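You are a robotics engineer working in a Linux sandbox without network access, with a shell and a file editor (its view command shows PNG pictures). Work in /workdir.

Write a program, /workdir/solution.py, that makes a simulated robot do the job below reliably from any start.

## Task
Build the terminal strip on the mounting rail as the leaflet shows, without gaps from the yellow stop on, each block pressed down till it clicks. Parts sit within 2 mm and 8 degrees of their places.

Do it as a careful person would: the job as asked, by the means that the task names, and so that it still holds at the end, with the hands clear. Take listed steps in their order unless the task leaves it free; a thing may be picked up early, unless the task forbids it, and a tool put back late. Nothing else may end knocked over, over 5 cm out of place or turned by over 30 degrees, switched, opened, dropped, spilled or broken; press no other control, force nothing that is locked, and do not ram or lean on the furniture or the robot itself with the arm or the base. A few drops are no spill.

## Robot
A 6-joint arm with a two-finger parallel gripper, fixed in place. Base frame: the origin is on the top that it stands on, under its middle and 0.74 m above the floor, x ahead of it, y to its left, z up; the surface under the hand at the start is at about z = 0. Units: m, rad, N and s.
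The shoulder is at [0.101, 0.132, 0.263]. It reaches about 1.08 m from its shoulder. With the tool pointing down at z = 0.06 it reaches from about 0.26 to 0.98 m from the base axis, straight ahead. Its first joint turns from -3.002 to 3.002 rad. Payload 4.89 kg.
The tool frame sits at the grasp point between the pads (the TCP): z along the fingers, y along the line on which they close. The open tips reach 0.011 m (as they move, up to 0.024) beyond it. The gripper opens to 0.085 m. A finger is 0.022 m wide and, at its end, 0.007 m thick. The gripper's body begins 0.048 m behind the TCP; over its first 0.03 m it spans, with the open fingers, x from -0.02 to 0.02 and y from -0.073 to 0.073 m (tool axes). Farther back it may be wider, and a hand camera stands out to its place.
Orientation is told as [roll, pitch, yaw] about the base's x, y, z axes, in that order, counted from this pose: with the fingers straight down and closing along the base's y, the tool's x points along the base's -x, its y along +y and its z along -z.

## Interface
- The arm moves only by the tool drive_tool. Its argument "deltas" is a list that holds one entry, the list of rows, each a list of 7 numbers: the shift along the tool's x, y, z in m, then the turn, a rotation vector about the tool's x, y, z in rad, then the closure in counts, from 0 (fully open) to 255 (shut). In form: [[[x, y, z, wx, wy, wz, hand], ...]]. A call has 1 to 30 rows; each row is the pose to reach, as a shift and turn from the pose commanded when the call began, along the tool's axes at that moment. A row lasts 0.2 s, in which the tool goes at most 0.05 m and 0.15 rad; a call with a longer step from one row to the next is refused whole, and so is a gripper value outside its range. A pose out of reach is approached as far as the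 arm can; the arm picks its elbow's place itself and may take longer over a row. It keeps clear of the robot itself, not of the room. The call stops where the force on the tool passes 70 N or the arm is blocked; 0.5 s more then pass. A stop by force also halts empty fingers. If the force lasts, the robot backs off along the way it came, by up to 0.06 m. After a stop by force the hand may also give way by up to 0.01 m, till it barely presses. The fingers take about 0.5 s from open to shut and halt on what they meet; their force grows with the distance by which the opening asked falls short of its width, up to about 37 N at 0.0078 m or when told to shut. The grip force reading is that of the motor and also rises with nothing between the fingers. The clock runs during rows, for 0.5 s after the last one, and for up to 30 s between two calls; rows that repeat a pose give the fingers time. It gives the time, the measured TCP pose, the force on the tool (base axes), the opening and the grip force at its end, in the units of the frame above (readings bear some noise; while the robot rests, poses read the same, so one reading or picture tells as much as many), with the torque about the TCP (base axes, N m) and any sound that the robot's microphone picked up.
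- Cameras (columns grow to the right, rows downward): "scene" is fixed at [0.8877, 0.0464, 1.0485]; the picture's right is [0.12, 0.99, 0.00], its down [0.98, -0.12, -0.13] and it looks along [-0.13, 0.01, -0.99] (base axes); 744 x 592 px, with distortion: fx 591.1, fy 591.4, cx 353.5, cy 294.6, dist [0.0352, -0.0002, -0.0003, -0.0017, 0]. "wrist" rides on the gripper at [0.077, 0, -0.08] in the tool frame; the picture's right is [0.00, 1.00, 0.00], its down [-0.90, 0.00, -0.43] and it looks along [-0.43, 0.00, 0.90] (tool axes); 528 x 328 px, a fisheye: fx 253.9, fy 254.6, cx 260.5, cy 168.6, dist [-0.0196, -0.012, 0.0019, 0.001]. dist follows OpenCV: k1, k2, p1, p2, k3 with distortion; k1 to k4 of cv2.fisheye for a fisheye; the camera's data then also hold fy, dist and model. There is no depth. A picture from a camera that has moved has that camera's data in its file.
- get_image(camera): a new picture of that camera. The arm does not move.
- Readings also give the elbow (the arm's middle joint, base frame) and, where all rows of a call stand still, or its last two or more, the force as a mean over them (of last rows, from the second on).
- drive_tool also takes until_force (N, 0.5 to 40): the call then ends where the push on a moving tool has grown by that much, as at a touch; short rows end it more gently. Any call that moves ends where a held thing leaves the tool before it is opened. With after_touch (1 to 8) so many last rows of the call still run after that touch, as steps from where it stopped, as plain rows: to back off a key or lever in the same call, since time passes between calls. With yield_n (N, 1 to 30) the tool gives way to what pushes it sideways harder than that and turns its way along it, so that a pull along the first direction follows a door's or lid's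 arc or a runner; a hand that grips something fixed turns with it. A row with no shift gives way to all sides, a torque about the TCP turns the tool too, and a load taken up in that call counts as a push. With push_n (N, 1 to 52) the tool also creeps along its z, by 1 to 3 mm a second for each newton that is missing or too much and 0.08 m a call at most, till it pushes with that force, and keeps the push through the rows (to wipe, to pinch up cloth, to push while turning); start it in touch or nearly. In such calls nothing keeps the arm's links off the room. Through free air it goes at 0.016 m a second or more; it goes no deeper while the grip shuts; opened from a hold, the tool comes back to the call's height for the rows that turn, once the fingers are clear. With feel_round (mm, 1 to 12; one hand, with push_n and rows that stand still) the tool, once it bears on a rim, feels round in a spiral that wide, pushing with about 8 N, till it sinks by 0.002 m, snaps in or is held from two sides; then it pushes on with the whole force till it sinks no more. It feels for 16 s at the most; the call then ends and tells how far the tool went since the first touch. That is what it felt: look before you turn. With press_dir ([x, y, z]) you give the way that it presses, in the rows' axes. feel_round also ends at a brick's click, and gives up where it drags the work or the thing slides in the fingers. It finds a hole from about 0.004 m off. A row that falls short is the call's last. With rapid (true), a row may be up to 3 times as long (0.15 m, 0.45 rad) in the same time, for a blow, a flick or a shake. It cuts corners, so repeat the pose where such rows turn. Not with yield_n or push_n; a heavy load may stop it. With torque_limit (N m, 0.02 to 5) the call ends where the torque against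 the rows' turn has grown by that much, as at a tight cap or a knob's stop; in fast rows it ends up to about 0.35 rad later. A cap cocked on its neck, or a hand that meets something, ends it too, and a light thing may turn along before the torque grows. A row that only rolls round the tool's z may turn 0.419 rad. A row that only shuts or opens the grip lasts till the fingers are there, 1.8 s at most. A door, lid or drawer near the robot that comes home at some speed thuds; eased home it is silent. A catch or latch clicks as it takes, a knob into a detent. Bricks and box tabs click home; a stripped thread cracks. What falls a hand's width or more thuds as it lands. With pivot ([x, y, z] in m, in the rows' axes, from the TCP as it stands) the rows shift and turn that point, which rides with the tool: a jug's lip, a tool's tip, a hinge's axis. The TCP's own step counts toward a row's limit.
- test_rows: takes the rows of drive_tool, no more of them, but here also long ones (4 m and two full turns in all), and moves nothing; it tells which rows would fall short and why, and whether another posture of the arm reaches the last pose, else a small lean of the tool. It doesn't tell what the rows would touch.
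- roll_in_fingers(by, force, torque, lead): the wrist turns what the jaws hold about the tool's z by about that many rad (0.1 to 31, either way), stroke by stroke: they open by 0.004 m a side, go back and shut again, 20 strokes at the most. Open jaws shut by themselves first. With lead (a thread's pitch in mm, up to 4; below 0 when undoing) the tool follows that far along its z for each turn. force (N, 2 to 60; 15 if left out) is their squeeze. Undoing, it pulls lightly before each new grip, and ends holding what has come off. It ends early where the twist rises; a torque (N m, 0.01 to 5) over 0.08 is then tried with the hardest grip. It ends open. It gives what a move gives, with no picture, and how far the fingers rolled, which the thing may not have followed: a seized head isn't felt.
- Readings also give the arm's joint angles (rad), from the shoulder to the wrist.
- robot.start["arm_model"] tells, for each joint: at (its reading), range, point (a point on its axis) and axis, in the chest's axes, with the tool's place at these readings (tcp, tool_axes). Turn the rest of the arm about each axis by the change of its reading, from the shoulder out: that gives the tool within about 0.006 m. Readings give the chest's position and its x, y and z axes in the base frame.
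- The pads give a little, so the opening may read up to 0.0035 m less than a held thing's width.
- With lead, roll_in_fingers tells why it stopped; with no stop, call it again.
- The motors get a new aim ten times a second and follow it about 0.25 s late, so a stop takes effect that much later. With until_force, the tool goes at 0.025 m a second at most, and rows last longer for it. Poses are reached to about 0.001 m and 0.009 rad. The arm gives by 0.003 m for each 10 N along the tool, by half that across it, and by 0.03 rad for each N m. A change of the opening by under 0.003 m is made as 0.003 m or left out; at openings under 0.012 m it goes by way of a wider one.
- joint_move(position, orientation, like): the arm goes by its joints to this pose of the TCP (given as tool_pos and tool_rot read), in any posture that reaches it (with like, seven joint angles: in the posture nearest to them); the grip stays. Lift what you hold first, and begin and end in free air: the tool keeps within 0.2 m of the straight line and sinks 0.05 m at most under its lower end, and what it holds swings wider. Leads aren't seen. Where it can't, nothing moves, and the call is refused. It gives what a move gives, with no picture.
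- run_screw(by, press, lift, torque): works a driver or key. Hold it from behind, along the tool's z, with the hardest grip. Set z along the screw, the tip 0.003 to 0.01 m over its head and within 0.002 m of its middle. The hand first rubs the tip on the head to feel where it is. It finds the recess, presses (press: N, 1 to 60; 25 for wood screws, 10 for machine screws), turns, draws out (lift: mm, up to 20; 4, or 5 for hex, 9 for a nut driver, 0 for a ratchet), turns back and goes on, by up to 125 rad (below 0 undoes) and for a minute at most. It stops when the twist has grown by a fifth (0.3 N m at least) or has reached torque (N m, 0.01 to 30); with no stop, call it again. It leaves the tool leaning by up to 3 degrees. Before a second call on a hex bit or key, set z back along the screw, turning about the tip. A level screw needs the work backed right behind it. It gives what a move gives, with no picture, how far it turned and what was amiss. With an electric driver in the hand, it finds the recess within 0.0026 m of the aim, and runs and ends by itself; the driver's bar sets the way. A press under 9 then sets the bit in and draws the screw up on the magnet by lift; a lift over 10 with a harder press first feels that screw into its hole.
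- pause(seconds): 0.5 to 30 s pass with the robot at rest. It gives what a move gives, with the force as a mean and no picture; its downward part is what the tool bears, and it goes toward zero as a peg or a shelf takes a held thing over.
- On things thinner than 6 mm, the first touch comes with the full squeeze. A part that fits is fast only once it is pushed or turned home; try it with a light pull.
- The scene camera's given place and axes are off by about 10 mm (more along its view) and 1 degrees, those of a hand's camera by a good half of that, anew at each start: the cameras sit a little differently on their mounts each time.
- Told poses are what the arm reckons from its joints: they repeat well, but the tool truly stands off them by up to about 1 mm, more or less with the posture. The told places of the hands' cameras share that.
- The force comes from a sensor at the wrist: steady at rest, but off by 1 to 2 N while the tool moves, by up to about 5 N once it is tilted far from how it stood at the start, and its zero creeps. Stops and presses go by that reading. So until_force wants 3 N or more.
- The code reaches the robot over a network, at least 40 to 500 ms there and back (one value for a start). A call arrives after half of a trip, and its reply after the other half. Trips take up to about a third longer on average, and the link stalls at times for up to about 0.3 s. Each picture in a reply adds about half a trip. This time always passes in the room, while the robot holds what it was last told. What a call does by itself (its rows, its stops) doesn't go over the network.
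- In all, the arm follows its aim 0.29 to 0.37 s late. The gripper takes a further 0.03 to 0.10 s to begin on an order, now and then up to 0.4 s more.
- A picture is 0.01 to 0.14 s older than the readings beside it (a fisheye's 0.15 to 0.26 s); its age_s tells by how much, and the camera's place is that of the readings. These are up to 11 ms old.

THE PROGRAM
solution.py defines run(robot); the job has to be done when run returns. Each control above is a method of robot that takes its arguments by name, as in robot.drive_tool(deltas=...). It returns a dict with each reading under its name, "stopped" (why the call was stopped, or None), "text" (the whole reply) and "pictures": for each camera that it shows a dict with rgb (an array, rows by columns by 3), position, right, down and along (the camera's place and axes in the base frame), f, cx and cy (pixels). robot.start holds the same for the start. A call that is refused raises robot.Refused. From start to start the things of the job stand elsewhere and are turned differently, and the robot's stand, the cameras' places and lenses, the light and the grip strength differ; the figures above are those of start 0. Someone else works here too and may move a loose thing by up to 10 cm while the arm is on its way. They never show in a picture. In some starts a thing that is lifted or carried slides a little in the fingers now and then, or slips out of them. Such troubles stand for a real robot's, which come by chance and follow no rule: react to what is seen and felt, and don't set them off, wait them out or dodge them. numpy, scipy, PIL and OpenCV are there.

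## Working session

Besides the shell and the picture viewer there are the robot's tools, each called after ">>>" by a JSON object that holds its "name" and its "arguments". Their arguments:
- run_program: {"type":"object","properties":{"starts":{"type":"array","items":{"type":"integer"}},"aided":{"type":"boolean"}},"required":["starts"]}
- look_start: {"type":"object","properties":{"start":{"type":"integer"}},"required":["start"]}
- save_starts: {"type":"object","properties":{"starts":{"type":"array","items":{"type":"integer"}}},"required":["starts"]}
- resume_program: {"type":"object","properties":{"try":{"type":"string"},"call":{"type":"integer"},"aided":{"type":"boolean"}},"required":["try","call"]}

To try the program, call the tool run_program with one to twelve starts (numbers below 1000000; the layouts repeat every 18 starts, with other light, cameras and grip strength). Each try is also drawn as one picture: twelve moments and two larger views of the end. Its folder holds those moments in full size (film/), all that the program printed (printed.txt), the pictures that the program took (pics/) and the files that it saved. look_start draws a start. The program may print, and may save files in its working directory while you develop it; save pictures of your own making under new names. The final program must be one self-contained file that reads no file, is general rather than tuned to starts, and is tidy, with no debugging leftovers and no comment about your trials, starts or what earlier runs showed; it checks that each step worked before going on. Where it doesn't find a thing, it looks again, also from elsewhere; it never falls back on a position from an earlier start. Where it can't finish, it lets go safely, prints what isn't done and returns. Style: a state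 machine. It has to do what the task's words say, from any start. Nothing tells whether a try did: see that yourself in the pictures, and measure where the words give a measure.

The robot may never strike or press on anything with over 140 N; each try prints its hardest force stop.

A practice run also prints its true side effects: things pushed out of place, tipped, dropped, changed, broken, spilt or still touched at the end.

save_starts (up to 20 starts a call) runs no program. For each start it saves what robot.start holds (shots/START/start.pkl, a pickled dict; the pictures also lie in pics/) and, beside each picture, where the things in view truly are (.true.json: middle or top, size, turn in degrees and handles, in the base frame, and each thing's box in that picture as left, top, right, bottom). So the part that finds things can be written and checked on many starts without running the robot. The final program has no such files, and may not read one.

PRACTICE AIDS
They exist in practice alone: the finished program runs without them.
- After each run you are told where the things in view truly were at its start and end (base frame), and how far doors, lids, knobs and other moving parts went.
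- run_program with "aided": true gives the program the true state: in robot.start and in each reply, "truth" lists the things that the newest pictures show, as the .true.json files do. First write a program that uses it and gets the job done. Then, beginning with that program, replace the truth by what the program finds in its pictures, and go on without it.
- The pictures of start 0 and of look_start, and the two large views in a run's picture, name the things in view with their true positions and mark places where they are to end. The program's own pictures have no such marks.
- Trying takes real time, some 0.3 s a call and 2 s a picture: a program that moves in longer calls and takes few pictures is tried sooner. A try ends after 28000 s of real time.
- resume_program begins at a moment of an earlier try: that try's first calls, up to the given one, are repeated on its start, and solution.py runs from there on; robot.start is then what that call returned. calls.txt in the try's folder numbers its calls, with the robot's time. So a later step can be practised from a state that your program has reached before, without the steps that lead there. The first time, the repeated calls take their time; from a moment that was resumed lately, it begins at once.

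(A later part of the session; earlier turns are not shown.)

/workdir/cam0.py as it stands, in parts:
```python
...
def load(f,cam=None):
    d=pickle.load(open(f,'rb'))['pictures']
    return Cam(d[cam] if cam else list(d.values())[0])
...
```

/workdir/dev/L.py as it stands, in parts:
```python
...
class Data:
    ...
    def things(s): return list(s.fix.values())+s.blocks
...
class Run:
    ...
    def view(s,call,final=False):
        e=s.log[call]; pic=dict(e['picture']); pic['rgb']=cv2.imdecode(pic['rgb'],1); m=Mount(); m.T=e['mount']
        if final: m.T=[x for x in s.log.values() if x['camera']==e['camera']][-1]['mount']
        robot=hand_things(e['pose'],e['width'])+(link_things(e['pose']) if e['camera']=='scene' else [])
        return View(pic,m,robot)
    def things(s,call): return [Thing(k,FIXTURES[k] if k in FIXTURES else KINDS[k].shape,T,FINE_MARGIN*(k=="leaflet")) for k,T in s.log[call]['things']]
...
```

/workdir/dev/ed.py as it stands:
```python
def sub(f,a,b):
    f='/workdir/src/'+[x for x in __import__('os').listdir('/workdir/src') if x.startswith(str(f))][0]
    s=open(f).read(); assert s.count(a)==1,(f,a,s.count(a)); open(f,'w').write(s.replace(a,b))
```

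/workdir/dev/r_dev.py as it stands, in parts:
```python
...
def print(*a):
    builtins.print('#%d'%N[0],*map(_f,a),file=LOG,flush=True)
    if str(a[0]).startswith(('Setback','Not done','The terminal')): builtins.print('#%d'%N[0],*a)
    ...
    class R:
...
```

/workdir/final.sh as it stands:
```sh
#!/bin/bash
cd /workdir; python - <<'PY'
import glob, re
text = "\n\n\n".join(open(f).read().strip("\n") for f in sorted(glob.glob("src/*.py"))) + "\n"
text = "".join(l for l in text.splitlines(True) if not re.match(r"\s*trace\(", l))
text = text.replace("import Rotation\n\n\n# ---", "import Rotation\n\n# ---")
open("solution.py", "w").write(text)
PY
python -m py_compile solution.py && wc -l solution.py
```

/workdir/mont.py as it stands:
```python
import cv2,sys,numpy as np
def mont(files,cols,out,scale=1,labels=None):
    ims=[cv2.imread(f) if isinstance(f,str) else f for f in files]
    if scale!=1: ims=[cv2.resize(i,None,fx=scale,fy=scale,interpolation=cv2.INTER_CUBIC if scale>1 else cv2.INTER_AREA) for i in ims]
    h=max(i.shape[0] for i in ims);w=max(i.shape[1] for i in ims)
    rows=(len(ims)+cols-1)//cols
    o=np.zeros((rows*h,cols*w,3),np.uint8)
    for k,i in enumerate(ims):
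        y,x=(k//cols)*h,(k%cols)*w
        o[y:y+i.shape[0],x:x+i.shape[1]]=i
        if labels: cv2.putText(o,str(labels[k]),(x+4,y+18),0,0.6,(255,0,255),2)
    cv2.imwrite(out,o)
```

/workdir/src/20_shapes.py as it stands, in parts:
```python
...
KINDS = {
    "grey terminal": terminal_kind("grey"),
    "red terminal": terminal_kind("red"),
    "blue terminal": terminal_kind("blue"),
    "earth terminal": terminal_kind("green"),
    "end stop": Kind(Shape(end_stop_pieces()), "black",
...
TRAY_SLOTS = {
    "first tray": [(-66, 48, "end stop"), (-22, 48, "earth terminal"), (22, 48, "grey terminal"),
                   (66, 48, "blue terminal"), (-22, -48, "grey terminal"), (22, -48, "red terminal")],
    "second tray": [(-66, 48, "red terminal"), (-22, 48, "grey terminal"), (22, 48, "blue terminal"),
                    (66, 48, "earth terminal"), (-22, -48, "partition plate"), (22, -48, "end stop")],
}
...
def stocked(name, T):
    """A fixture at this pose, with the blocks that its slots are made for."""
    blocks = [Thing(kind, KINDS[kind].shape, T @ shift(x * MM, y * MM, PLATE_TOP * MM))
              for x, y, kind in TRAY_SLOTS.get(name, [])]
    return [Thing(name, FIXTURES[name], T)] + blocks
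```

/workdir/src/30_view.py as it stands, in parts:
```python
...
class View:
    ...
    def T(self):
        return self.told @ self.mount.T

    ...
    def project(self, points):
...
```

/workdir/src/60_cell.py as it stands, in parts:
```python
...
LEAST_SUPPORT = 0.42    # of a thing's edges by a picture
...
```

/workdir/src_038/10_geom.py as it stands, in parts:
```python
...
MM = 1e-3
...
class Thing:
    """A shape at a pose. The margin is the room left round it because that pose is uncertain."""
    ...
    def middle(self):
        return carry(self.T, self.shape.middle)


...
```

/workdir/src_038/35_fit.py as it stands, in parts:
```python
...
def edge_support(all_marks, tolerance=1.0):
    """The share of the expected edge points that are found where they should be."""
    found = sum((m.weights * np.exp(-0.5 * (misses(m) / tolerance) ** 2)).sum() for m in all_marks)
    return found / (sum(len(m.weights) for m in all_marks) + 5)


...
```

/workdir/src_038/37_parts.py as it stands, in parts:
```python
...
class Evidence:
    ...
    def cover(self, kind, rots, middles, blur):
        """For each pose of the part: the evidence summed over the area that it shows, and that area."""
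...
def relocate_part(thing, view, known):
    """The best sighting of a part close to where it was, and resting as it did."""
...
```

```bash
cd /workdir && cat src/37_parts.py; cat src/00_head.py; cat dev/t_conv.py dev/t_grey.py
```

```text
# ---------------------------------------------------- finding the loose parts

SIGHT_LINES = unit(np.array([p for p in itertools.product(np.linspace(-1, 1, 7), repeat=3) if max(map(abs, p)) == 1]))
DEEP_SHADE = 2.5        # the mismatch charged for taking a level face to be as dark as an upright one
Skin = namedtuple("Skin", "points normals areas paints visible")


@functools.lru_cache(maxsize=None)
def skin_of(kind):
    """Patches that cover a part, and from which of the sight lines each can be seen."""
    shape = KINDS[kind].shape
    patches = []
    for k, axis, sign in itertools.product(range(len(shape.pieces)), range(3), (-1, 1)):
        low, high = shape.lows[k], shape.highs[k]
        counts = np.ceil((high - low) / (shape.radius / 7)).astype(int)
        counts[axis] = 1
        cell = (high - low) / counts
        points = low + (np.indices(counts).reshape(3, -1).T + 0.5) * cell
        points[:, axis] = (high if sign > 0 else low)[axis]
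        normal, area = sign * np.eye(3)[axis], np.prod(np.delete(cell, axis))
        bare = shape.inside(points)[:, k] & ~shape.inside(points + 2e-5 * normal).any(1) & (area > 2 * MM ** 2)
        patches += [(point, normal, area, shape.pieces[k].paint) for point in points[bare]]
    points, normals, areas, paints = map(np.array, zip(*patches))
    visible = [shape.cast(eye, unit(points - eye))[0] > np.linalg.norm(points - eye, axis=1) - 0.5 * MM
               for eye in shape.middle + SIGHT_LINES * 0.2]
    return Skin(points - shape.middle, normals, areas, paints, np.array(visible))


class Evidence:
    """How much a view's pixels speak for each paint, and against what the known things would show."""

    def __init__(self, view, known, centre=None, radius=None):
        self.view, self.corner, window = view, np.zeros(2, int), np.s_[:, :]
        if centre is not None:
            middle = np.array(view.index(view.project(centre)))[::-1]
            half = int(radius / view.pixel_size(centre))
            self.corner = np.maximum(middle - half, 0)
            window = np.s_[self.corner[1]:middle[1] + half, self.corner[0]:middle[0] + half]
        self.tints = tint(cv2.GaussianBlur(view.rgb[window], (0, 0), 0.6))
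        self.valid, self.maps = view.valid[window], {}
        hits = view.rendered(known, window)
        self.far, self.thing = hits.far, hits.thing
        self.expected = np.full(self.valid.shape, 12.0, np.float32)
        for colour in PAINTS.values():
            painted = (hits.colour == colour).all(-1)
            there, upright = (cv2.dilate(mask.astype(np.uint8), np.ones((3, 3), np.uint8)) > 0
                              for mask in (painted, painted & (hits.normal[..., 2] < 0.7)))
            unlike = np.minimum(mismatch(self.tints[there], colour, LEVEL_LIGHTS),
                                mismatch(self.tints[there], colour, UPRIGHT_LIGHTS) + DEEP_SHADE * ~upright[there])
            self.expected[there] = np.minimum(self.expected[there], unlike)

    def of(self, paint, level=True):
        """From -1 to 1 for each pixel, for a level or an upright face of this paint."""
        if (paint, level) not in self.maps:
            unlike = mismatch(self.tints, PAINTS[paint], LEVEL_LIGHTS if level else UPRIGHT_LIGHTS)
            self.maps[paint, level] = np.tanh((self.expected - np.minimum(unlike, 12)) / 5) * self.valid
        return self.maps[paint, level]

    def index(self, points):
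        pixels = np.rint(self.view.project(points)).astype(int) - self.corner
        height, width = self.valid.shape
        return np.clip(pixels[..., 1], 0, height - 1), np.clip(pixels[..., 0], 0, width - 1)

    def cover(self, kind, rots, middles, blur):
        """For each pose of the part: the evidence summed over the area that it shows, and that area."""
        skin = skin_of(kind)
        towards = np.einsum("nji,nj->ni", rots, unit(self.view.eye - middles))
        visible = skin.visible[(towards @ SIGHT_LINES.T).argmax(1)]
        weights = np.maximum(towards @ skin.normals.T, 0) * skin.areas * visible
        n, k = np.nonzero(weights)
        points = middles[n] + np.einsum("nij,nj->ni", rots[n], skin.points[k])
        index = self.index(points)
        weights = weights[n, k] * (np.linalg.norm(points - self.view.eye, axis=1) < self.far[index] + 4 * MM)
        values, levelness = np.zeros(len(n)), np.clip(1.4 * (rots[:, 2] @ skin.normals.T)[n, k] - 0.2, 0, 1)
        for paint, level in itertools.product(set(skin.paints), (True, False)):
            field = cv2.GaussianBlur(self.of(paint, level), (0, 0), blur / self.view.pixel_size(middles[0]))
            values += field[index] * (skin.paints == paint)[k] * (levelness if level else 1 - levelness)
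        return np.bincount(n, weights * values, len(rots)), np.bincount(n, weights * self.valid[index], len(rots))


class Ground:
    """The heights of the known things round a point."""

    def __init__(self, known, centre, radius):
        self.size = 2 * int(radius / MM) + 1
        self.corner = centre[:2] - self.size // 2 * MM
        spots = self.corner + np.indices((self.size, self.size)).reshape(2, -1).T * MM
        eye = centre + 30 * UP
        rays = unit(np.c_[spots, np.zeros(len(spots))] - eye)
        hits = cast(known, eye, rays)
        heights = np.where(hits.thing < 0, 0, eye[2] + rays[:, 2] * hits.far).reshape(self.size, self.size)
        self.low, self.high = cv2.erode(heights, np.ones((5, 5))), cv2.dilate(heights, np.ones((5, 5)))

    def index(self, points):
        cells = np.clip(np.rint((points[..., :2] - self.corner) / MM), 0, self.size - 1).astype(int)
        return cells[..., 0], cells[..., 1]

    @staticmethod
    def hull(kind):
        shape = KINDS[kind].shape
        return np.vstack([skin_of(kind).points[::2], shape.corners - shape.middle])

    def lowered(self, kind, rots, middles):
        """The middles at which the part touches the ground in these attitudes."""
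        points = middles[:, None] + self.hull(kind) @ rots.transpose(0, 2, 1)
        return middles + np.outer((self.low[self.index(points)] - points[..., 2]).max(1), UP)

    def bears(self, thing):
        """From 0 to 1, how likely the part is to rest like this. It may lie on something unknown."""
        points = thing.middle + self.hull(thing.kind) @ thing.T[:3, :3].T
        sunk = max(0, (self.low[self.index(points)] - points[:, 2]).max())
        room = points[:, 2] - self.high[self.index(points)]
        afloat = max(0, room.min())
        touching = (points[room < afloat + 1.5 * MM, :2] - thing.middle[:2]) / MM
        overhang = max(0, -cv2.pointPolygonTest(cv2.convexHull(touching.astype(np.float32)), (0, 0), True)) * MM
        on_edge = 0
        if np.ptp(self.high[self.index(points)]) < MM:
            on_edge = math.acos(min(1, (-ConvexHull(points).equations[:, 2]).max()))
        unrest = (afloat / 0.004) ** 2 + (overhang / 0.006) ** 2 + (on_edge / 0.05) ** 2
        return (0.6 + 0.4 / (1 + unrest)) / (1 + (sunk / 0.005) ** 2)


def attitudes(steps):
    """Rotations that point the part's axes, mixed in these steps, upward (half turns about its z aside)."""
    signed = sorted({*steps, *(-s for s in steps)})
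    ups = [p for p in itertools.product(steps, signed, signed) if max(map(abs, p)) == 1 and (p[0] > 0 or p[1] >= 0)
           and (len(steps) > 2 or sum(map(abs, p)) == 1)]
    rights = [Rotation.align_vectors([UP], [unit(np.array(up, float))])[0] for up in ups]
    return np.array([(Rotation.from_rotvec(yaw * UP) * right).as_matrix()
                     for right in rights for yaw in np.radians(np.arange(0, 360, 15))])


RESTING, LEANING = attitudes((0, 1)), attitudes((0, 0.4, 1))
Sighting = namedtuple("Sighting", "thing score fill support")


def best_poses(kind, evidences, rots, middles, freedom, count, ground=None):
    """Climbs from these poses to those that the colours favour most, by random steps within the freedom."""
    random = np.random.default_rng(0)
    for blur, keep, share in ((2.5, 10 * count, 1), (2, 6 * count, 0.7), (1.5, 4 * count, 0.5), (1, 2 * count, 0.35),
                              (1, count, 0.25), (0.7, count, 0.15), (0.7, count, 0)):
        if ground:
            middles = ground.lowered(kind, rots, middles)
        scores = sum(e.cover(kind, rots, middles, blur * MM)[0] for e in evidences)
        across = np.einsum("ni,nj->nij", rots[:, :, 0], rots[:, :, 0]).reshape(-1, 9)
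        best = leaders(scores, np.c_[middles / 0.008, rots[:, :, 2] / 0.45, across / 0.6], keep)
        steps = random.normal(size=(240 * count // keep, len(best), 6)) * freedom.spread * share
        steps[0] = 0
        turns = Rotation.from_rotvec(steps[..., 3:].reshape(-1, 3) @ freedom.axes.T).as_matrix()
        rots = turns @ np.tile(rots[best], (len(steps), 1, 1))
        middles = (middles[best] + steps[..., :3] @ freedom.axes.T).reshape(-1, 3)
    return [pose(rot, middle) @ shift(*-KINDS[kind].shape.middle) for rot, middle in zip(rots, middles[:len(best)])]


def judged(thing, evidences, known, shifts, turns, axes=None, reaches=(3, 2, 1.5)):
    """Fits the part to the edges, and tells how well colours and edges then bear it out."""
    marks = fit([e.view for e in evidences], Freedom([thing], shifts, turns, axes), known, reaches)
    total, area = np.sum([e.cover(thing.kind, thing.T[None, :3, :3], thing.middle[None], 0.5 * MM)
                          for e in evidences], axis=0)[:, 0]
    support = edge_support(marks)
    return Sighting(thing, max(total + 0.15 * area, 0) * support ** 1.5, total / (area + 1e-5), support)


def locate_part(kind, views, known, near, within, guesses=()):
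    """The best sighting of a part that lies, stands or leans near this point."""
    shape, paint = KINDS[kind].shape, KINDS[kind].paint
    evidences = [Evidence(view, known, near, within + shape.radius + 0.015) for view in views]
    ground = Ground(known, near, within + shape.radius + 0.01)
    steps = np.arange(-within, within + MM, 2 * MM)
    grid = np.stack(np.meshgrid(near[0] + steps, near[1] + steps, np.arange(2 * MM, 1.6 * shape.radius, 3 * MM)), -1)
    grid = grid.reshape(-1, 3)
    grid[:, 2] += ground.low[ground.index(grid)]
    blur = 0.3 * shape.radius
    blobs = [cv2.GaussianBlur(np.maximum(e.of(paint), 0), (0, 0), blur / e.view.pixel_size(near))[e.index(grid)]
             for e in evidences]
    spots = grid[leaders(np.prod(np.array(blobs) + 0.02, axis=0), grid[:, :2] / (0.45 * shape.radius), 5)]
    sightings = []

    def attempt(poses, rise, tilt, favour):
        for T in poses:
            seen = judged(Thing(kind, shape, T), evidences, known, (3, 3, rise), (tilt, tilt, 0.15),
                          reaches=(4, 3, 2, 1.5))
            sightings.append(seen._replace(score=seen.score * favour * ground.bears(seen.thing)))
        return max(sightings, key=lambda s: s.score)

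    def starts(rots, middles, tilt, ground):
        return best_poses(kind, evidences, np.tile(rots, (len(middles), 1, 1)), np.repeat(middles, len(rots), 0),
                          Freedom([], 4, (tilt, tilt, 0.2)), 4, ground)

    best = attempt(starts(RESTING, spots, 0.001, ground), 0.1, 0.001, 1.0)
    best = attempt([best.thing.T, *guesses, *starts(LEANING, spots[:1], 0.15, ground)], 0.3, 0.15, 0.8)
    if len(views) > 1:
        afloat = starts(LEANING, spots[:1], 0.15, None) if best.support < 0.6 else []
        best = attempt([best.thing.T, *afloat], 4, 0.15, 0.78)
    return best


def relocate_part(thing, view, known):
    """The best sighting of a part close to where it was, and resting as it did."""
    evidences = [Evidence(view, known, thing.middle, thing.shape.radius + 0.025)]
    freedom = Freedom([], (2, 2, 0.01), (0.001, 0.001, 0.06))
    poses = best_poses(thing.kind, evidences, thing.T[None, :3, :3], thing.middle[None], freedom, 1)
    return max((judged(Thing(thing.kind, thing.shape, T), evidences, known, (3, 3, 0.05), (0.001, 0.001, 0.1))
                for T in [thing.T] + poses), key=lambda s: s.score)


def gainsays(view, thing, known):
    """Whether the view should show the part's edges, and does not."""
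    marks = fit([view], Freedom([Thing(thing.kind, thing.shape, thing.T)], (1, 1, 0.1), 0.005), known, (2, 1.5))
    return len(marks[0].weights) > 15 and edge_support(marks) < 0.3


def locate_held(load, view, tool, known, way):
    """The best sighting of the part in the hand, which may have slid this way (tool axes).

    The wrist camera hardly shows a shift along its line of sight, so only that one way is left free.
    """
    axes = tool[:3, :3] @ np.c_[np.cross((0, 1, 0), way), (0, 1, 0), way]
    evidences = [Evidence(view, known, carry(tool, load.middle), load.shape.radius + 0.03)]
    sightings = []
    for slide in (0, -2, 2, 4, 6, 8, 10, 12.5, 15):
        thing = Thing(load.kind, load.shape, tool @ shift(*slide * MM * way) @ load.T)
        seen = judged(thing, evidences, known, (0.01, 0.01, 1), 1e-4, axes, (2, 1.5))
        sightings.append(seen._replace(score=seen.support + 0.3 * seen.fill - 0.005 * abs(slide)))
    return max(sightings, key=lambda s: s.score)


def hints_of(kind, evidence, known):
    """Points at which a view shows a patch of the part's colour that nothing known explains, with strengths."""
    view, shape = evidence.view, KINDS[kind].shape
    size = 0.22 * shape.radius / view.pixel_size(view.at_height(view.K[:2, 2], 0)[0])
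    unread = [k for k, thing in enumerate(known + view.robot) if thing.kind == "leaflet" or thing in view.robot]
    free = cv2.dilate(np.isin(evidence.thing, unread).astype(np.uint8), np.ones((9, 9), np.uint8)) == 0
    field = np.maximum(np.maximum(*(evidence.of(KINDS[kind].paint, level) for level in (True, False))) - 0.2, 0)
    field = (cv2.GaussianBlur(field * free, (0, 0), size) - 1.3 * cv2.GaussianBlur(field, (0, 0), 5 * size)) * free
    pixels = peaks(field, 4 * size, 6, 0.04)
    if len(pixels) == 0:
        return []
    index = view.index(pixels)
    rays = view.rays(pixels)
    points = view.eye + rays * (np.minimum(evidence.far[index], 2.0) - 0.7 * shape.radius)[:, None]
    return list(zip(field[index], points))
"""Builds the terminal strip on the mounting rail.

Models of the board, the trays and the parts are fitted to the pictures. For each seat of the strip, in
the leaflet's order, the state machine (class Job) then goes through

    choose -> inspect -> pick -> bring -> click_in or plug_in -> release -> check_plug -> note_seated

A step that does not work out raises a Setback. The hand then draws back, a lost part is searched for,
and a part that lies badly is set down anew or pushed into the open.
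"""

import contextlib
import functools
import itertools
import math
from collections import Counter, namedtuple

import cv2
import numpy as np
from scipy.spatial import ConvexHull
from scipy.spatial.transform import Rotation

from L import *
import re,collections
pos=collections.defaultdict(list); neg=collections.defaultdict(list); rng=np.random.default_rng(0)
for name in sys.argv[1:]:
    r=Run(name)
    for line in open(r.dir+'/log.txt'):
        m=re.match(r'#(\d+) inspect ([a-z ]+) \[',line)
        if not m: continue
        call=int(m[1]); v=r.view(call); th=r.things(call)
        g=min([t for t in th if t.kind==m[2]],key=lambda t:np.linalg.norm(v.project(t.middle)-v.K[:2,2]))
        known=[t for t in th if t is not g]
        s=relocate_part(g,v,known); pos[KINDS[g.kind].paint+g.kind[-3:]].append((s.fill,s.support))
        for k in range(2):
            a=rng.uniform(0,6.3); T=moved(g.T,rng.uniform(0.012,0.06)*np.array([np.cos(a),np.sin(a),0]))
            h=Thing(g.kind,g.shape,T); s=relocate_part(h,v,known)
            if np.linalg.norm(s.thing.middle-h.middle)<0.004: neg[KINDS[g.kind].paint+g.kind[-3:]].append((s.fill,s.support))
for k in pos:
    P=np.array(pos[k]); Nn=np.array(neg[k]).reshape(-1,2)
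    print(k,len(P),'pos min',P.min(0),'median',np.median(P,0),'| neg',len(Nn),Nn[np.argsort(-Nn[:,1])[:3]].round(2).tolist())
exec(open('/workdir/dev/L.py').read())
import re
np.set_printoptions(precision=3)
cases=[]
for f in sorted(glob.glob('/workdir/runs/0[2-4]*/log.txt')):
    for l in open(f):
        m=re.match(r'#(\d+) inspect grey terminal \[(.*?)\] (.*)',l)
        if m and f.split('/')[-2]>'025':
            d=np.array([float(x) for x in m[2].split()]); v=[float(x) for x in m[3].split()]
            cases.append((v[-2],v[-1],f.split('/')[-2],int(m[1]),d))
cases.sort(key=lambda c:c[0]); out=[]; runs={}
for fill,sup,run,call,d in sorted(cases,key=lambda c:c[2]):
    if run not in runs: runs={run:Run(run)}
    R=runs[run]; e=R.log[call]; v=R.view(call)
    things=[Thing(k,FIXTURES[k] if k in FIXTURES else KINDS[k].shape,T) for k,T in e['things']]
    part=min((t for t in things if t.kind=='grey terminal'),key=lambda t:np.linalg.norm(v.project(t.middle)-v.K[:2,2])+1e3*(t.middle[2]>0.04))
    part.T=moved(part.T,d*MM)
    h=v.rendered(things); k=things.index(part); grey=(h.thing==k)&(h.colour==PAINTS['grey']).all(-1)
    er=lambda m:cv2.erode(m.astype(np.uint8),np.ones((3,3),np.uint8))>0
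    lev,up=er(grey&(h.normal[...,2]>0.7)),er(grey&(h.normal[...,2]<0.7))
    out.append(dict(fill=fill,sup=sup,run=run,call=call,lev=v.rgb[lev],up=v.rgb[up],crop=crop(v,part.middle,55,2),view=(e['picture'],e['mount'],e['pose'],e['width']),things=[(t.kind,t.T) for t in things],k=k))
out.sort(key=lambda o:o['fill']); pickle.dump(out,open('dev/grey.pkl','wb'))
print('want level',tint(PAINTS['grey']),'table',tint(PAINTS['table']),'tray',tint(PAINTS['tray']))
for l,g in UPRIGHT_LIGHTS: print('   want',tint(np.array(PAINTS['grey'])*l+np.array(PAINTS['table'])*g))
sel=out[:12]+out[len(out)//2:len(out)//2+3]+out[-15:-12]
for o in sel:
    f=lambda p:(len(p),np.median(tint(p),0)) if len(p) else None
    print(o['fill'],o['run'],o['call'],*f(o['lev']),*(f(o['up']) or ()))
ims=[o['crop'] for o in sel]
cv2.imwrite('v/grey.png',np.vstack([np.hstack(ims[i:i+6]) for i in range(0,18,6)]))
```

```bash
cd /workdir && grep -n "KINDS = " -A 22 src/20_shapes.py && grep -n "PAINTS = " -A 8 src/20_shapes.py && cat dev/L.py dev/ed.py dev/lg.sh && ls runs | tail -30 | tr '\n' ' '
```

```text
84:KINDS = {
85-    "grey terminal": terminal_kind("grey"),
86-    "red terminal": terminal_kind("red"),
87-    "blue terminal": terminal_kind("blue"),
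88-    "earth terminal": terminal_kind("green"),
89-    "end stop": Kind(Shape(end_stop_pieces()), "black",
90-                     [Site(1, 28, (-4.9, 28), (4.9, 44)), Site(1, 50, (-4.9, 6), (4.9, 20)),
91-                      Site(0, 9.8, (-14, 6), (14, 44)), Site(2, 38, (-4.9, -14), (4.9, 14), 25)],
92-                     sides=((1, 0, 0), (0, 0.9, -0.44))),
93-    "partition plate": Kind(Shape(partition_pieces()), "orange",
94-                            [Site(1, 34, (-1.9, 36), (1.9, 53)), Site(1, 56, (-1.9, 6), (1.9, 36)),
95-                             Site(0, 3.8, (-15, 6), (15, 58)), Site(2, 52, (-1.9, -13), (1.9, 13), 32)],
96-                            sides=((1, 0, 0),), stands=False),
97-    "jumper": Kind(Shape(jumper_pieces(), MM), "red",
98-                   [Site(1, 7.8, (-10.9, 13.7), (10.9, 28)), Site(0, 21.8, (-3.9, 13.7), (3.9, 28)),
99-                    Site(2, 28, (-7.8, -2.8), (7.8, 2.8), 14)]),
100-    "white marker": marker_kind("white"),
101-    "yellow marker": marker_kind("yellow"),
102-}
103-
104-# The blocks' slots in the two trays: x, y and what the slot is made for.
105-TRAY_SLOTS = {
106-    "first tray": [(-66, 48, "end stop"), (-22, 48, "earth terminal"), (22, 48, "grey terminal"),
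3:PAINTS = {
4-    "table": (200, 184, 152), "tray": (214, 203, 178), "board": (90, 122, 100),
5-    "riser": (55, 95, 72), "steel": (215, 212, 203), "slot": (45, 55, 45),
6-    "label": (215, 210, 201), "yellow": (235, 205, 40), "grey": (150, 148, 145),
7-    "red": (215, 56, 47), "blue": (50, 95, 180), "green": (70, 160, 55),
8-    "black": (50, 48, 48), "orange": (240, 120, 42), "white": (231, 227, 217),
9-    "hole": (30, 28, 28), "pin": (205, 198, 180), "hand": (35, 33, 28),
10-    "paper": (208, 198, 180), "ink": (68, 66, 48), "print": (128, 124, 104),
11-}
import glob,pickle,json,sys,os,time
sys.path.insert(0,'/workdir')
from mont import mont
for _f in sorted(glob.glob('/workdir/src/*.py')): exec(compile(open(_f).read(),_f,'exec'))
np.set_printoptions(suppress=True,precision=2,linewidth=160)
def trace(*a): pass
def start(s): return pickle.load(open(f'/workdir/shots/{s}/start.pkl','rb'))
def truth(s): return json.load(open(f'/workdir/shots/{s}/pics/000_scene.true.json'))['things']
def true_trays(s):
    t=truth(s); out={}
    part=[x for x in t if x['name']=='partition plate'][0]
    for name in TRAY_SLOTS:
        best=None
        for b in [x for x in t if x['name']=='blue terminal']:
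            sl=[q for q in TRAY_SLOTS[name] if q[2]=='blue terminal'][0]
            T=shift(*b['centre'][:2])@turn(0,0,np.radians(b['yaw']))@shift(-sl[0]*MM,-sl[1]*MM)
            e=0;A=[];Bq=[]
            for x,y,k in TRAY_SLOTS[name]:
                p=carry(T,[x*MM,y*MM,0])[:2]; c=min((q for q in t if q['name']==k),key=lambda q:np.linalg.norm(q['centre'][:2]-p))
                e+=np.linalg.norm(c['centre'][:2]-p); A.append(complex(x,y)*MM);Bq.append(complex(*c['centre'][:2]))
            if best is None or e<best[0]:
                A=np.array(A);Bq=np.array(Bq); a=np.angle(((Bq-Bq.mean())*np.conj(A-A.mean())).sum()); o=Bq.mean()-A.mean()*np.exp(1j*a)
                best=(e,shift(o.real,o.imag)@turn(0,0,a))
        out[name]=best[1]
    return out
def bgr(v): return np.clip(v.rgb,0,255).astype(np.uint8)[...,::-1].copy()
def wire(im,v,things,sc=1,off=(0,0),col=(255,0,255)):
    for th in things:
        P=carry(th.T,th.shape.points); d=P-v.eye; far=np.linalg.norm(d,axis=1)
        h=cast(things,v.eye,d/far[:,None]); uv=(v.project(P[h.far>far-0.001])-off+0.5)*sc-0.5
        uv=np.rint(uv).astype(int); ok=(uv>=0).all(1)&(uv[:,0]<im.shape[1])&(uv[:,1]<im.shape[0])
        im[uv[ok,1],uv[ok,0]]=col
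    return im
class Data:
        d=pickle.load(open(path,'rb')); s.mounts={}
        for k,T in d['mounts'].items(): s.mounts[k]=Mount(); s.mounts[k].T=T
        s.fix={k:Thing(k,FIXTURES[k],T) for k,T in d['fix'].items()}; s.log=d['log']; s.views=[]; s.truth={}
        for cam,r in s.log:
            robot=hand_things(r['pose'],r['width'])+(link_things(r['pose']) if cam=='scene' else [])
            s.views.append(View(r['pictures'][cam],s.mounts[cam],robot))
            for t in r.get('truth',[]): s.truth[(t['name'],round(t['centre'][0],2),round(t['centre'][1],2))]=t
        s.blocks=[b for n in TRAY_SLOTS for b in stocked(n,s.fix[n].T)[1:]]
        s.small=[t for t in s.truth.values() if 'jumper' in t['name'] or 'marker' in t['name']]
    def things(s): return list(s.fix.values())+s.blocks
KN={'jumper bridge':'jumper','white group marker':'white marker','yellow group marker':'yellow marker'}
def crop(v,p,r=40,sc=2,things=None):
    c=np.rint(v.project(np.array(p))).astype(int); im=cv2.copyMakeBorder(bgr(v),r,r,r,r,0); c=np.clip(c,0,[v.width,v.height])
    im=cv2.resize(im[c[1]:c[1]+2*r,c[0]:c[0]+2*r],None,fx=sc,fy=sc,interpolation=cv2.INTER_CUBIC)
    if things: wire(im,v,things,sc,c-r)
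    return im
class Run:
    def __init__(s,name):
        s.dir=sorted(glob.glob(f'/workdir/runs/{name}*'))[-1] if not os.path.isdir(f'/workdir/runs/{name}') else f'/workdir/runs/{name}'
        s.log={e['call']:e for e in pickle.load(open(s.dir+'/views.pkl','rb'))}
    def view(s,call,final=False):
        e=s.log[call]; pic=dict(e['picture']); pic['rgb']=cv2.imdecode(pic['rgb'],1); m=Mount(); m.T=e['mount']
        if final: m.T=[x for x in s.log.values() if x['camera']==e['camera']][-1]['mount']
        robot=hand_things(e['pose'],e['width'])+(link_things(e['pose']) if e['camera']=='scene' else [])
        return View(pic,m,robot)
    def things(s,call): return [Thing(k,FIXTURES[k] if k in FIXTURES else KINDS[k].shape,T,FINE_MARGIN*(k=="leaflet")) for k,T in s.log[call]['things']]
    def held(s,call):
        k,T=s.log[call]['held']; return Thing(k,KINDS[k].shape,T)
def sub(f,a,b):
    f='/workdir/src/'+[x for x in __import__('os').listdir('/workdir/src') if x.startswith(str(f))][0]
    s=open(f).read(); assert s.count(a)==1,(f,a,s.count(a)); open(f,'w').write(s.replace(a,b))
#!/bin/bash
# lg.sh RUN from to
awk -v a=$2 -v b=$3 '{n=substr($1,2)+0} (n>=a&&n<=b)' /workdir/runs/$1/log.txt | grep -v STATE | sed 's/stopped in row \([0-9]*\): the force on the tool changed.*\] F/touch row \1 F/; s/terminal//; s/  */ /g' | cut -c1-${4:-150}
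039_start318 039_start319 039_start320 039_start321 039_start322 039_start323 040_start313 040_start318 041_start313 041_start316 041_start317 042_start400 042_start401 042_start402 042_start403 042_start404 042_start405 042_start406 042_start407 042_start408 043_start409 043_start410 043_start411 043_start412 043_start413 043_start414 043_start415 043_start416 043_start417 044_start416 
```

```bash
cd /workdir && grep -hE "(examined|inspect|glimpse) grey" runs/0[2-4]*/log.txt | awk '{print $2}' | sort | uniq -c; grep -E "examined grey" runs/0[2-4]*/log.txt | cut -c1-190 | tail -50
```

```text
     35 examined
     65 glimpse
    180 inspect
runs/020_start12/log.txt:#116 examined grey terminal [ 0.657 -0.267  0.019] [ 0.849  0.376 -0.371] 0.000867 0.775 0.458
runs/020_start12/log.txt:#168 examined grey terminal [ 0.515 -0.484  0.028] [ 0.001  1.    -0.002] 0.00101 0.603 0.737
runs/020_start12/log.txt:#182 examined grey terminal [ 0.557 -0.406  0.024] [ 0.004  0.729 -0.685] 0.000339 0.803 0.439
runs/020_start12/log.txt:#196 examined grey terminal [ 0.567 -0.569  0.006] [ 1. -0.  0.] 0.00173 0.795 0.552
runs/020_start7/log.txt:#96 examined grey terminal [ 0.438 -0.41   0.02 ] [0.746 0.003 0.666] 0.000919 0.765 0.463
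runs/022_start7/log.txt:#96 examined grey terminal [ 0.502 -0.536  0.006] [ 1.    -0.    -0.002] 0.00139 0.933 0.451
runs/022_start7/log.txt:#110 examined grey terminal [ 0.31  -0.539  0.033] [0.001 0.001 1.   ] 0.00078 0.43 0.685
runs/022_start8/log.txt:#84 examined grey terminal [0.575 0.173 0.026] [-0.003  0.733 -0.681] 0.000826 0.705 0.643
runs/022_start8/log.txt:#121 examined grey terminal [0.611 0.576 0.033] [0.497 0.007 0.868] 0.000573 0.579 0.615
runs/022_start8/log.txt:#150 examined grey terminal [0.575 0.173 0.027] [-0.005  0.736 -0.677] 0.000824 0.682 0.664
runs/025_start10/log.txt:#79 examined grey terminal [ 0.451 -0.555  0.027] [-0.006  0.73  -0.683] 0.000601 0.832 0.451
runs/025_start10/log.txt:#116 examined grey terminal [ 0.745 -0.3    0.032] [-0.    -0.002  1.   ] 0.000852 0.524 0.693
runs/025_start10/log.txt:#144 examined grey terminal [ 0.452 -0.555  0.025] [-0.003  0.728 -0.686] 0.000578 0.865 0.503
runs/025_start10/log.txt:#165 examined grey terminal [ 0.469 -0.31   0.028] [ 0.001  1.    -0.002] 0.00109 0.843 0.649
runs/025_start10/log.txt:#194 examined grey terminal [ 0.511 -0.497  0.025] [-0.     0.001  1.   ] 0.00123 0.801 0.657
runs/025_start11/log.txt:#98 examined grey terminal [0.54  0.475 0.025] [ 0.002 -0.001 -1.   ] 0.000604 0.807 0.43
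runs/025_start14/log.txt:#92 examined grey terminal [0.81  0.42  0.032] [-0.002  0.001  1.   ] 0.000874 0.534 0.716
runs/025_start14/log.txt:#129 examined grey terminal [0.748 0.409 0.029] [0.004 0.181 0.983] 0.000479 0.467 0.574
runs/025_start15/log.txt:#108 examined grey terminal [0.583 0.587 0.033] [-0.001  0.002  1.   ] 0.00132 0.698 0.755
runs/025_start5/log.txt:#95 examined grey terminal [ 0.591 -0.639  0.006] [1.    0.001 0.   ] 0.00118 0.869 0.418
runs/025_start5/log.txt:#151 examined grey terminal [ 0.591 -0.639  0.006] [1.    0.001 0.001] 0.00201 0.875 0.577
runs/028_start36/log.txt:#80 examined grey terminal [0.74  0.224 0.025] [-0.001  0.001  1.   ] 0.000772 0.488 0.58
runs/028_start36/log.txt:#115 examined grey terminal [0.722 0.    0.006] [1.    0.001 0.001] 0.00161 0.778 0.529
runs/028_start36/log.txt:#144 examined grey terminal [ 0.722 -0.     0.006] [ 1.  0. -0.] 0.00105 0.8 0.406
runs/028_start36/log.txt:#168 examined grey terminal [ 0.722 -0.     0.006] [1.    0.    0.001] 0.00167 0.788 0.542
runs/028_start36/log.txt:#189 examined grey terminal [0.665 0.255 0.006] [ 1. -0. -0.] 0.00116 0.757 0.447
runs/028_start36/log.txt:#204 examined grey terminal [0.65  0.224 0.006] [ 1. -0.  0.] 0.0013 0.758 0.476
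runs/028_start36/log.txt:#217 examined grey terminal [0.65  0.223 0.006] [1.    0.    0.001] 0.00101 0.72 0.419
runs/028_start36/log.txt:#272 examined grey terminal [0.65  0.223 0.006] [ 1.    -0.     0.002] 0.00143 0.761 0.499
runs/028_start38/log.txt:#79 examined grey terminal [ 0.629 -0.308  0.024] [-0.025 -0.    -1.   ] 0.000692 0.714 0.598
runs/028_start38/log.txt:#149 examined grey terminal [ 0.577 -0.013  0.006] [ 1.    -0.002  0.004] 0.00226 0.893 0.616
runs/028_start45/log.txt:#149 examined grey terminal [0.654 0.199 0.006] [ 1.     0.002 -0.002] 0.00133 0.802 0.474
runs/028_start50/log.txt:#135 examined grey terminal [0.681 0.241 0.006] [ 1.    -0.001  0.001] 0.00155 0.918 0.488
runs/029_start55/log.txt:#135 examined grey terminal [0.482 0.578 0.025] [-0.009  0.747 -0.664] 0.000463 0.556 0.636
runs/044_start416/log.txt:#125 examined grey terminal [ 0.771 -0.385  0.032] [0.001 0.    1.   ] 0.000344 0.106 0.65
```

```bash
cd /workdir && cat > dev/t_grey2.py <<'EOF'
exec(open('/workdir/dev/L.py').read())
import re
from multiprocessing import Pool
def one(d):
    out=[]
    try: R=Run(d)
    except Exception as e: return out
    rng=np.random.default_rng(1)
    for call,e in R.log.items():
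        if e['camera']!='wrist' or e.get('held'): continue
        th=R.things(call)
        trays=[t for t in th if t.kind in TRAY_SLOTS]
        if len([t for t in th if t.kind in KINDS])<14: continue
        v=None
        for tray in trays:
            for g in stocked(tray.kind,tray.T)[1:]:
                if 'terminal' not in g.kind: continue
                v=v or R.view(call)
                px=v.project(g.middle)
                if np.linalg.norm(g.middle-v.eye)>0.26 or np.linalg.norm(px-v.K[:2,2])>130: continue
                near=[t for t in th if t.kind in KINDS and np.linalg.norm(t.middle-g.middle)<0.02]
                what=near[0].kind if near else 'empty'
                if what not in('empty','grey terminal') and rng.random()>0.25: continue
                h=Thing('grey terminal',KINDS['grey terminal'].shape,near[0].T if near else g.T)
                s=relocate_part(h,v,[t for t in th if t not in near])
                out.append((what,s.fill,s.support,d,call))
    return out
ds=[os.path.basename(os.path.dirname(f)) for f in sorted(glob.glob('/workdir/runs/*/views.pkl')) if os.path.basename(os.path.dirname(f))>'025']
print(len(ds),'runs')
with Pool(os.cpu_count()) as p: res=sum(p.map(one,ds,1),[])
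pickle.dump(res,open('/workdir/dev/grey2.pkl','wb'))
for what in sorted({r[0] for r in res}):
    A=np.array([r[1:3] for r in res if r[0]==what]); old=(A[:,0]>0)&(A[:,1]>0.42); new=(A[:,0]>-0.15)&(A[:,1]+0.2*A[:,0]>0.42)
    print(what,len(A),'accepted old',old.sum(),'new',new.sum(),'fill',np.percentile(A[:,0],[0,5,50,95,100]),'support',np.percentile(A[:,1],[0,5,50,95,100]))
EOF
nproc; OMP_NUM_THREADS=1 OPENBLAS_NUM_THREADS=1 timeout 560 python dev/t_grey2.py
```

```text
2
45 runs
blue terminal 71 accepted old 71 new 71 fill [0.01 0.02 0.08 0.18 0.31] support [0.62 0.66 0.76 0.83 0.86]
earth terminal 56 accepted old 14 new 56 fill [-0.09 -0.04 -0.02  0.03  0.06] support [0.63 0.64 0.76 0.84 0.87]
empty 727 accepted old 9 new 22 fill [-0.96 -0.93 -0.52 -0.14  0.84] support [0.01 0.05 0.12 0.27 0.86]
grey terminal 196 accepted old 195 new 196 fill [-0.03  0.11  0.47  0.72  0.86] support [0.55 0.62 0.75 0.83 0.88]
red terminal 47 accepted old 35 new 47 fill [-0.07 -0.02  0.04  0.13  0.19] support [0.5  0.62 0.72 0.81 0.84]
```

```bash
cd /workdir && python - <<'EOF'
import pickle
res=pickle.load(open('dev/grey2.pkl','rb'))
for r in res:
    if r[0]=='empty' and r[1]>-0.15 and r[2]+0.2*r[1]>0.36: print(r[0],round(r[1],2),round(r[2],2),r[3],r[4])
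EOF
grep -n "def mismatch" -B12 -A16 src/30_view.py; grep -n "def terminal_pieces" -A16 src/20_shapes.py; grep -n "def terminal_kind" -A10 src/20_shapes.py
```

```text
empty -0.11 0.43 025_start14 219
empty 0.84 0.78 025_start15 106
empty 0.54 0.72 025_start15 108
empty 0.02 0.79 025_start15 182
empty 0.03 0.7 025_start15 184
empty -0.01 0.36 025_start5 507
empty -0.02 0.79 028_start36 340
empty -0.04 0.75 028_start36 342
empty -0.07 0.71 028_start36 344
empty -0.04 0.8 029_start54 134
empty -0.02 0.77 029_start54 136
empty -0.0 0.66 029_start54 138
empty -0.12 0.39 029_start61 276
empty 0.01 0.85 030_start70 224
empty 0.0 0.85 030_start70 226
empty 0.04 0.86 030_start70 228
empty -0.05 0.8 037_start228 133
empty -0.01 0.76 037_start228 135
empty -0.04 0.69 037_start228 137
empty 0.26 0.4 037_start64 164
empty -0.02 0.57 044_start416 89
empty -0.12 0.59 044_start416 91
empty 0.1 0.73 044_start416 95
empty 0.24 0.71 044_start416 123
empty -0.05 0.58 044_start416 125
104-    """Two hue coordinates, which shade hardly changes, and the log of the brightness."""
105-    rgb = np.asarray(rgb, np.float32)
106-    total = rgb.sum(-1) + 60
107-    return np.stack([(rgb[..., 0] - rgb[..., 1]) / total, (rgb[..., 1] - rgb[..., 2]) / total, np.log(total)], -1)
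108-
109-
110-# Lights, each a factor on the paint's colour and the share of the table's colour that the face mirrors.
111-LEVEL_LIGHTS = ((1.0, 0), (0.72, 0))
112-UPRIGHT_LIGHTS = ((0.72, 0), ((0.75, 0.71, 0.64), 0), ((0.75, 0.7, 0.6), 0), (SIDE_LIGHT, 0), ((0.55, 0.5, 0.42), 0),
113-                  (0.7 * SIDE_LIGHT, 0), (0.5, 0), (SIDE_LIGHT, 0.08), (SIDE_LIGHT, 0.2))
114-
115-
116:def mismatch(tints, colour, lights=LEVEL_LIGHTS + UPRIGHT_LIGHTS):
117-    """How unlike the colour these tints are under the best of the lights, in squared spreads."""
118-    best = np.inf
119-    for light, gloss in lights:
120-        want = tint(np.array(colour) * light + np.array(PAINTS["table"]) * gloss)
121-        spread = 0.007 + 0.2 * max(0, np.linalg.norm(want[:2]) - 0.05) + 0.012 * max(0, 6.2 - want[2])
122-        best = np.minimum(best, (((tints - want) / np.array([spread, spread, 0.2], np.float32)) ** 2).sum(-1))
123-    return best
124-
125-
126-def likeness(rgb, paint):
127-    """From 0 to 1, how much these colours look like the paint."""
128-    return np.exp(-mismatch(tint(rgb), PAINTS[paint]) / 6)
129-
130-
131-def peaks(field, radius, count, least):
132-    """The highest local maxima of a picture-sized field, as pixels."""
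35:def terminal_pieces(paint):
36-    tag = "yellow" if paint == "green" else "white"
37-    pieces = [box(5.9, 28, (6, 33.5), paint), box(5.9, 14.2, (33.5, 49), paint),
38-              box(2.6, 4, (48, 49.05), "hole")] + feet(5.9, 24, paint)
39-    for s in (1, -1):
40-        pieces += [box(4.3, (s * 5.8, s * 12.2), (48, 49.1), tag), disc(0, s * 22.2, 33.5, 4.2, "hole")]
41-        if paint == "green":
42-            pieces += [box(6, (s * 4, s * 23), (11, 27.5), tag)]
43-    return pieces
44-
45-
46-def end_stop_pieces():
47-    return [slab(4.9, [(25, 6), (25, 20), (20, 28)], "black"),
48-            box(4.9, 14, (28, 44), "black")] + feet(4.9, 24, "black")
49-
50-
51-def partition_pieces():
72:def terminal_kind(paint):
73-    return Kind(Shape(terminal_pieces(paint)), paint,
74-                [Site(1, 28.4, (-5.9, 33.5), (5.9, 49)), Site(1, 56, (-5.9, 6), (5.9, 33.5)),
75-                 Site(0, 11.8, (-14.2, 6), (14.2, 49)), Site(2, 43, (-5.9, -14.2), (5.9, 14.2), 27.5)])
76-
77-
78-def marker_kind(paint):
79-    return Kind(Shape(marker_pieces(paint), MM), paint,
80-                [Site(0, 9, (-19, 13.2), (19, 29)), Site(1, 38, (-4.5, 13.2), (4.5, 29)),
81-                 Site(2, 29, (-2, -3.4), (2, 3.4), 14.5)])
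82-
```

```bash
cd /workdir && cp -r src dev/src_042 && python - <<'EOF'
import sys; sys.path.insert(0,'dev')
from ed import sub
sub(37,'''Sighting = namedtuple("Sighting", "thing score fill support")
''','''# How well the colours (fill) and the edges (support) bear a part out, and whether another paint would do better.
Sighting = namedtuple("Sighting", "thing score fill support outdone")
''')
sub(37,'''    total, area = np.sum([e.cover(thing.kind, thing.T[None, :3, :3], thing.middle[None], 0.5 * MM)
                          for e in evidences], axis=0)[:, 0]
    support = edge_support(marks)
    return Sighting(thing, max(total + 0.15 * area, 0) * support ** 1.5, total / (area + 1e-5), support)
''','''    covers = {kind: np.sum([e.cover(kind, thing.T[None, :3, :3], thing.middle[None], 0.5 * MM)
                            for e in evidences], axis=0)[:, 0] for kind in twins_of(thing.kind)}
    (total, area), support = covers[thing.kind], edge_support(marks)
    outdone = max(other for other, _ in covers.values()) > total + 0.1 * area
    return Sighting(thing, max(total + 0.15 * area, 0) * support ** 1.5, total / (area + 1e-5), support, outdone)
''')
sub(37,'''def judged(thing,''','''def twins_of(kind):
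    """The kinds that differ from this one in their paint at most."""
    return [other for other in KINDS if other.split()[-1] == kind.split()[-1]]


def judged(thing,''')
sub(60,'''def convincing(sighting):
    return sighting.fill > 0 and sighting.support > LEAST_SUPPORT
''','''def rightly_coloured(sighting):
    """Less is asked of grey parts, since grey is close to the colour of a tray in the shade."""
    return sighting.fill > (-0.15 if KINDS[sighting.thing.kind].paint == "grey" else 0) and not sighting.outdone


def convincing(sighting):
    return rightly_coloured(sighting) and sighting.support + min(sighting.fill, 0) > LEAST_SUPPORT
''')
sub(60,'''        if glimpse.fill < 0 or glimpse.support''','''        if not rightly_coloured(glimpse) or glimpse.support''')
EOF
grep -n "Sighting(" src/*.py; grep -n "def trace" -A12 dev/r_dev.py
cat > dev/t_twin.py <<'EOF'
exec(open('/workdir/dev/L.py').read())
import re
from multiprocessing import Pool
def one(d):
    out=[]; R=Run(d); rng=np.random.default_rng(0)
    for line in open(R.dir+'/log.txt'):
        m=re.match(r'#(\d+) inspect ([a-z ]+) \[',line)
        if not m or int(m[1]) not in R.log: continue
        call=int(m[1]); th=R.things(call)
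        if len(twins_of(m[2]))<2 or not any(t.kind==m[2] for t in th): continue
        v=R.view(call)
        g=min([t for t in th if t.kind==m[2]],key=lambda t:np.linalg.norm(v.project(t.middle)-v.K[:2,2])+1e3*(t.middle[2]>0.04))
        known=[t for t in th if t is not g]
        other=rng.choice([k for k in twins_of(g.kind) if k!=g.kind])
        for kind in (g.kind,str(other)):
            s=relocate_part(Thing(kind,KINDS[kind].shape,g.T),v,known)
            out.append((g.kind,kind,s.fill>0 and s.support>0.42,bool(convincing(s)),s.fill,s.support,d,call))
    return out
ds=[os.path.basename(os.path.dirname(f)) for f in sorted(glob.glob('/workdir/runs/*/views.pkl')) if os.path.basename(os.path.dirname(f))>'025']
with Pool(2) as p: res=sum(p.map(one,ds,1),[])
for key in sorted({r[:2] for r in res}):
    A=[r for r in res if r[:2]==key]; print('true',key[0],'| tried as',key[1],'| n',len(A),'accepted old',sum(r[2] for r in A),'new',sum(r[3] for r in A))
for r in res:
    if (r[0]==r[1] and r[2] and not r[3]) or (r[0]!=r[1] and r[3]): print(r)
EOF
OMP_NUM_THREADS=1 OPENBLAS_NUM_THREADS=1 timeout 560 python dev/t_twin.py
```

```text
src/37_parts.py:168:    return Sighting(thing, max(total + 0.15 * area, 0) * support ** 1.5, total / (area + 1e-5), support, outdone)
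true blue terminal | tried as blue terminal | n 95 accepted old 95 new 95
true blue terminal | tried as earth terminal | n 13 accepted old 3 new 0
true blue terminal | tried as grey terminal | n 74 accepted old 74 new 0
true blue terminal | tried as red terminal | n 8 accepted old 7 new 0
true earth terminal | tried as blue terminal | n 8 accepted old 1 new 0
true earth terminal | tried as earth terminal | n 97 accepted old 97 new 97
true earth terminal | tried as grey terminal | n 79 accepted old 12 new 0
true earth terminal | tried as red terminal | n 10 accepted old 2 new 0
true grey terminal | tried as blue terminal | n 88 accepted old 0 new 0
true grey terminal | tried as earth terminal | n 44 accepted old 0 new 0
true grey terminal | tried as grey terminal | n 151 accepted old 149 new 150
true grey terminal | tried as red terminal | n 19 accepted old 1 new 0
true red terminal | tried as blue terminal | n 4 accepted old 1 new 0
true red terminal | tried as earth terminal | n 6 accepted old 3 new 0
true red terminal | tried as grey terminal | n 89 accepted old 79 new 0
true red terminal | tried as red terminal | n 99 accepted old 99 new 99
true white marker | tried as white marker | n 46 accepted old 45 new 45
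true white marker | tried as yellow marker | n 46 accepted old 0 new 0
true yellow marker | tried as white marker | n 53 accepted old 2 new 0
true yellow marker | tried as yellow marker | n 53 accepted old 52 new 52
```

```bash
cd /workdir && ./final.sh && python dev/unused.py | grep -v __init__; awk 'length>120{print FNR}' solution.py; grep -nE "trace|truth|open\(|pickle" solution.py; diff dev/final_042.py solution.py
```

```text
2191 solution.py
979c979,980
< Sighting = namedtuple("Sighting", "thing score fill support")
---
> # How well the colours (fill) and the edges (support) bear a part out, and whether another paint would do better.
> Sighting = namedtuple("Sighting", "thing score fill support outdone")
999a1001,1005
> def twins_of(kind):
>     """The kinds that differ from this one in their paint at most."""
>     return [other for other in KINDS if other.split()[-1] == kind.split()[-1]]
> 
> 
1003,1006c1009,1013
<     total, area = np.sum([e.cover(thing.kind, thing.T[None, :3, :3], thing.middle[None], 0.5 * MM)
<                           for e in evidences], axis=0)[:, 0]
<     support = edge_support(marks)
<     return Sighting(thing, max(total + 0.15 * area, 0) * support ** 1.5, total / (area + 1e-5), support)
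---
>     covers = {kind: np.sum([e.cover(kind, thing.T[None, :3, :3], thing.middle[None], 0.5 * MM)
>                             for e in evidences], axis=0)[:, 0] for kind in twins_of(thing.kind)}
>     (total, area), support = covers[thing.kind], edge_support(marks)
>     outdone = max(other for other, _ in covers.values()) > total + 0.1 * area
>     return Sighting(thing, max(total + 0.15 * area, 0) * support ** 1.5, total / (area + 1e-5), support, outdone)
1546a1554,1558
> def rightly_coloured(sighting):
>     """Less is asked of grey parts, since grey is close to the colour of a tray in the shade."""
>     return sighting.fill > (-0.15 if KINDS[sighting.thing.kind].paint == "grey" else 0) and not sighting.outdone
> 
> 
1548c1560
<     return sighting.fill > 0 and sighting.support > LEAST_SUPPORT
---
>     return rightly_coloured(sighting) and sighting.support + min(sighting.fill, 0) > LEAST_SUPPORT
1727c1739
<         if glimpse.fill < 0 or glimpse.support < 0.4 * LEAST_SUPPORT:
---
>         if not rightly_coloured(glimpse) or glimpse.support < 0.4 * LEAST_SUPPORT:
```

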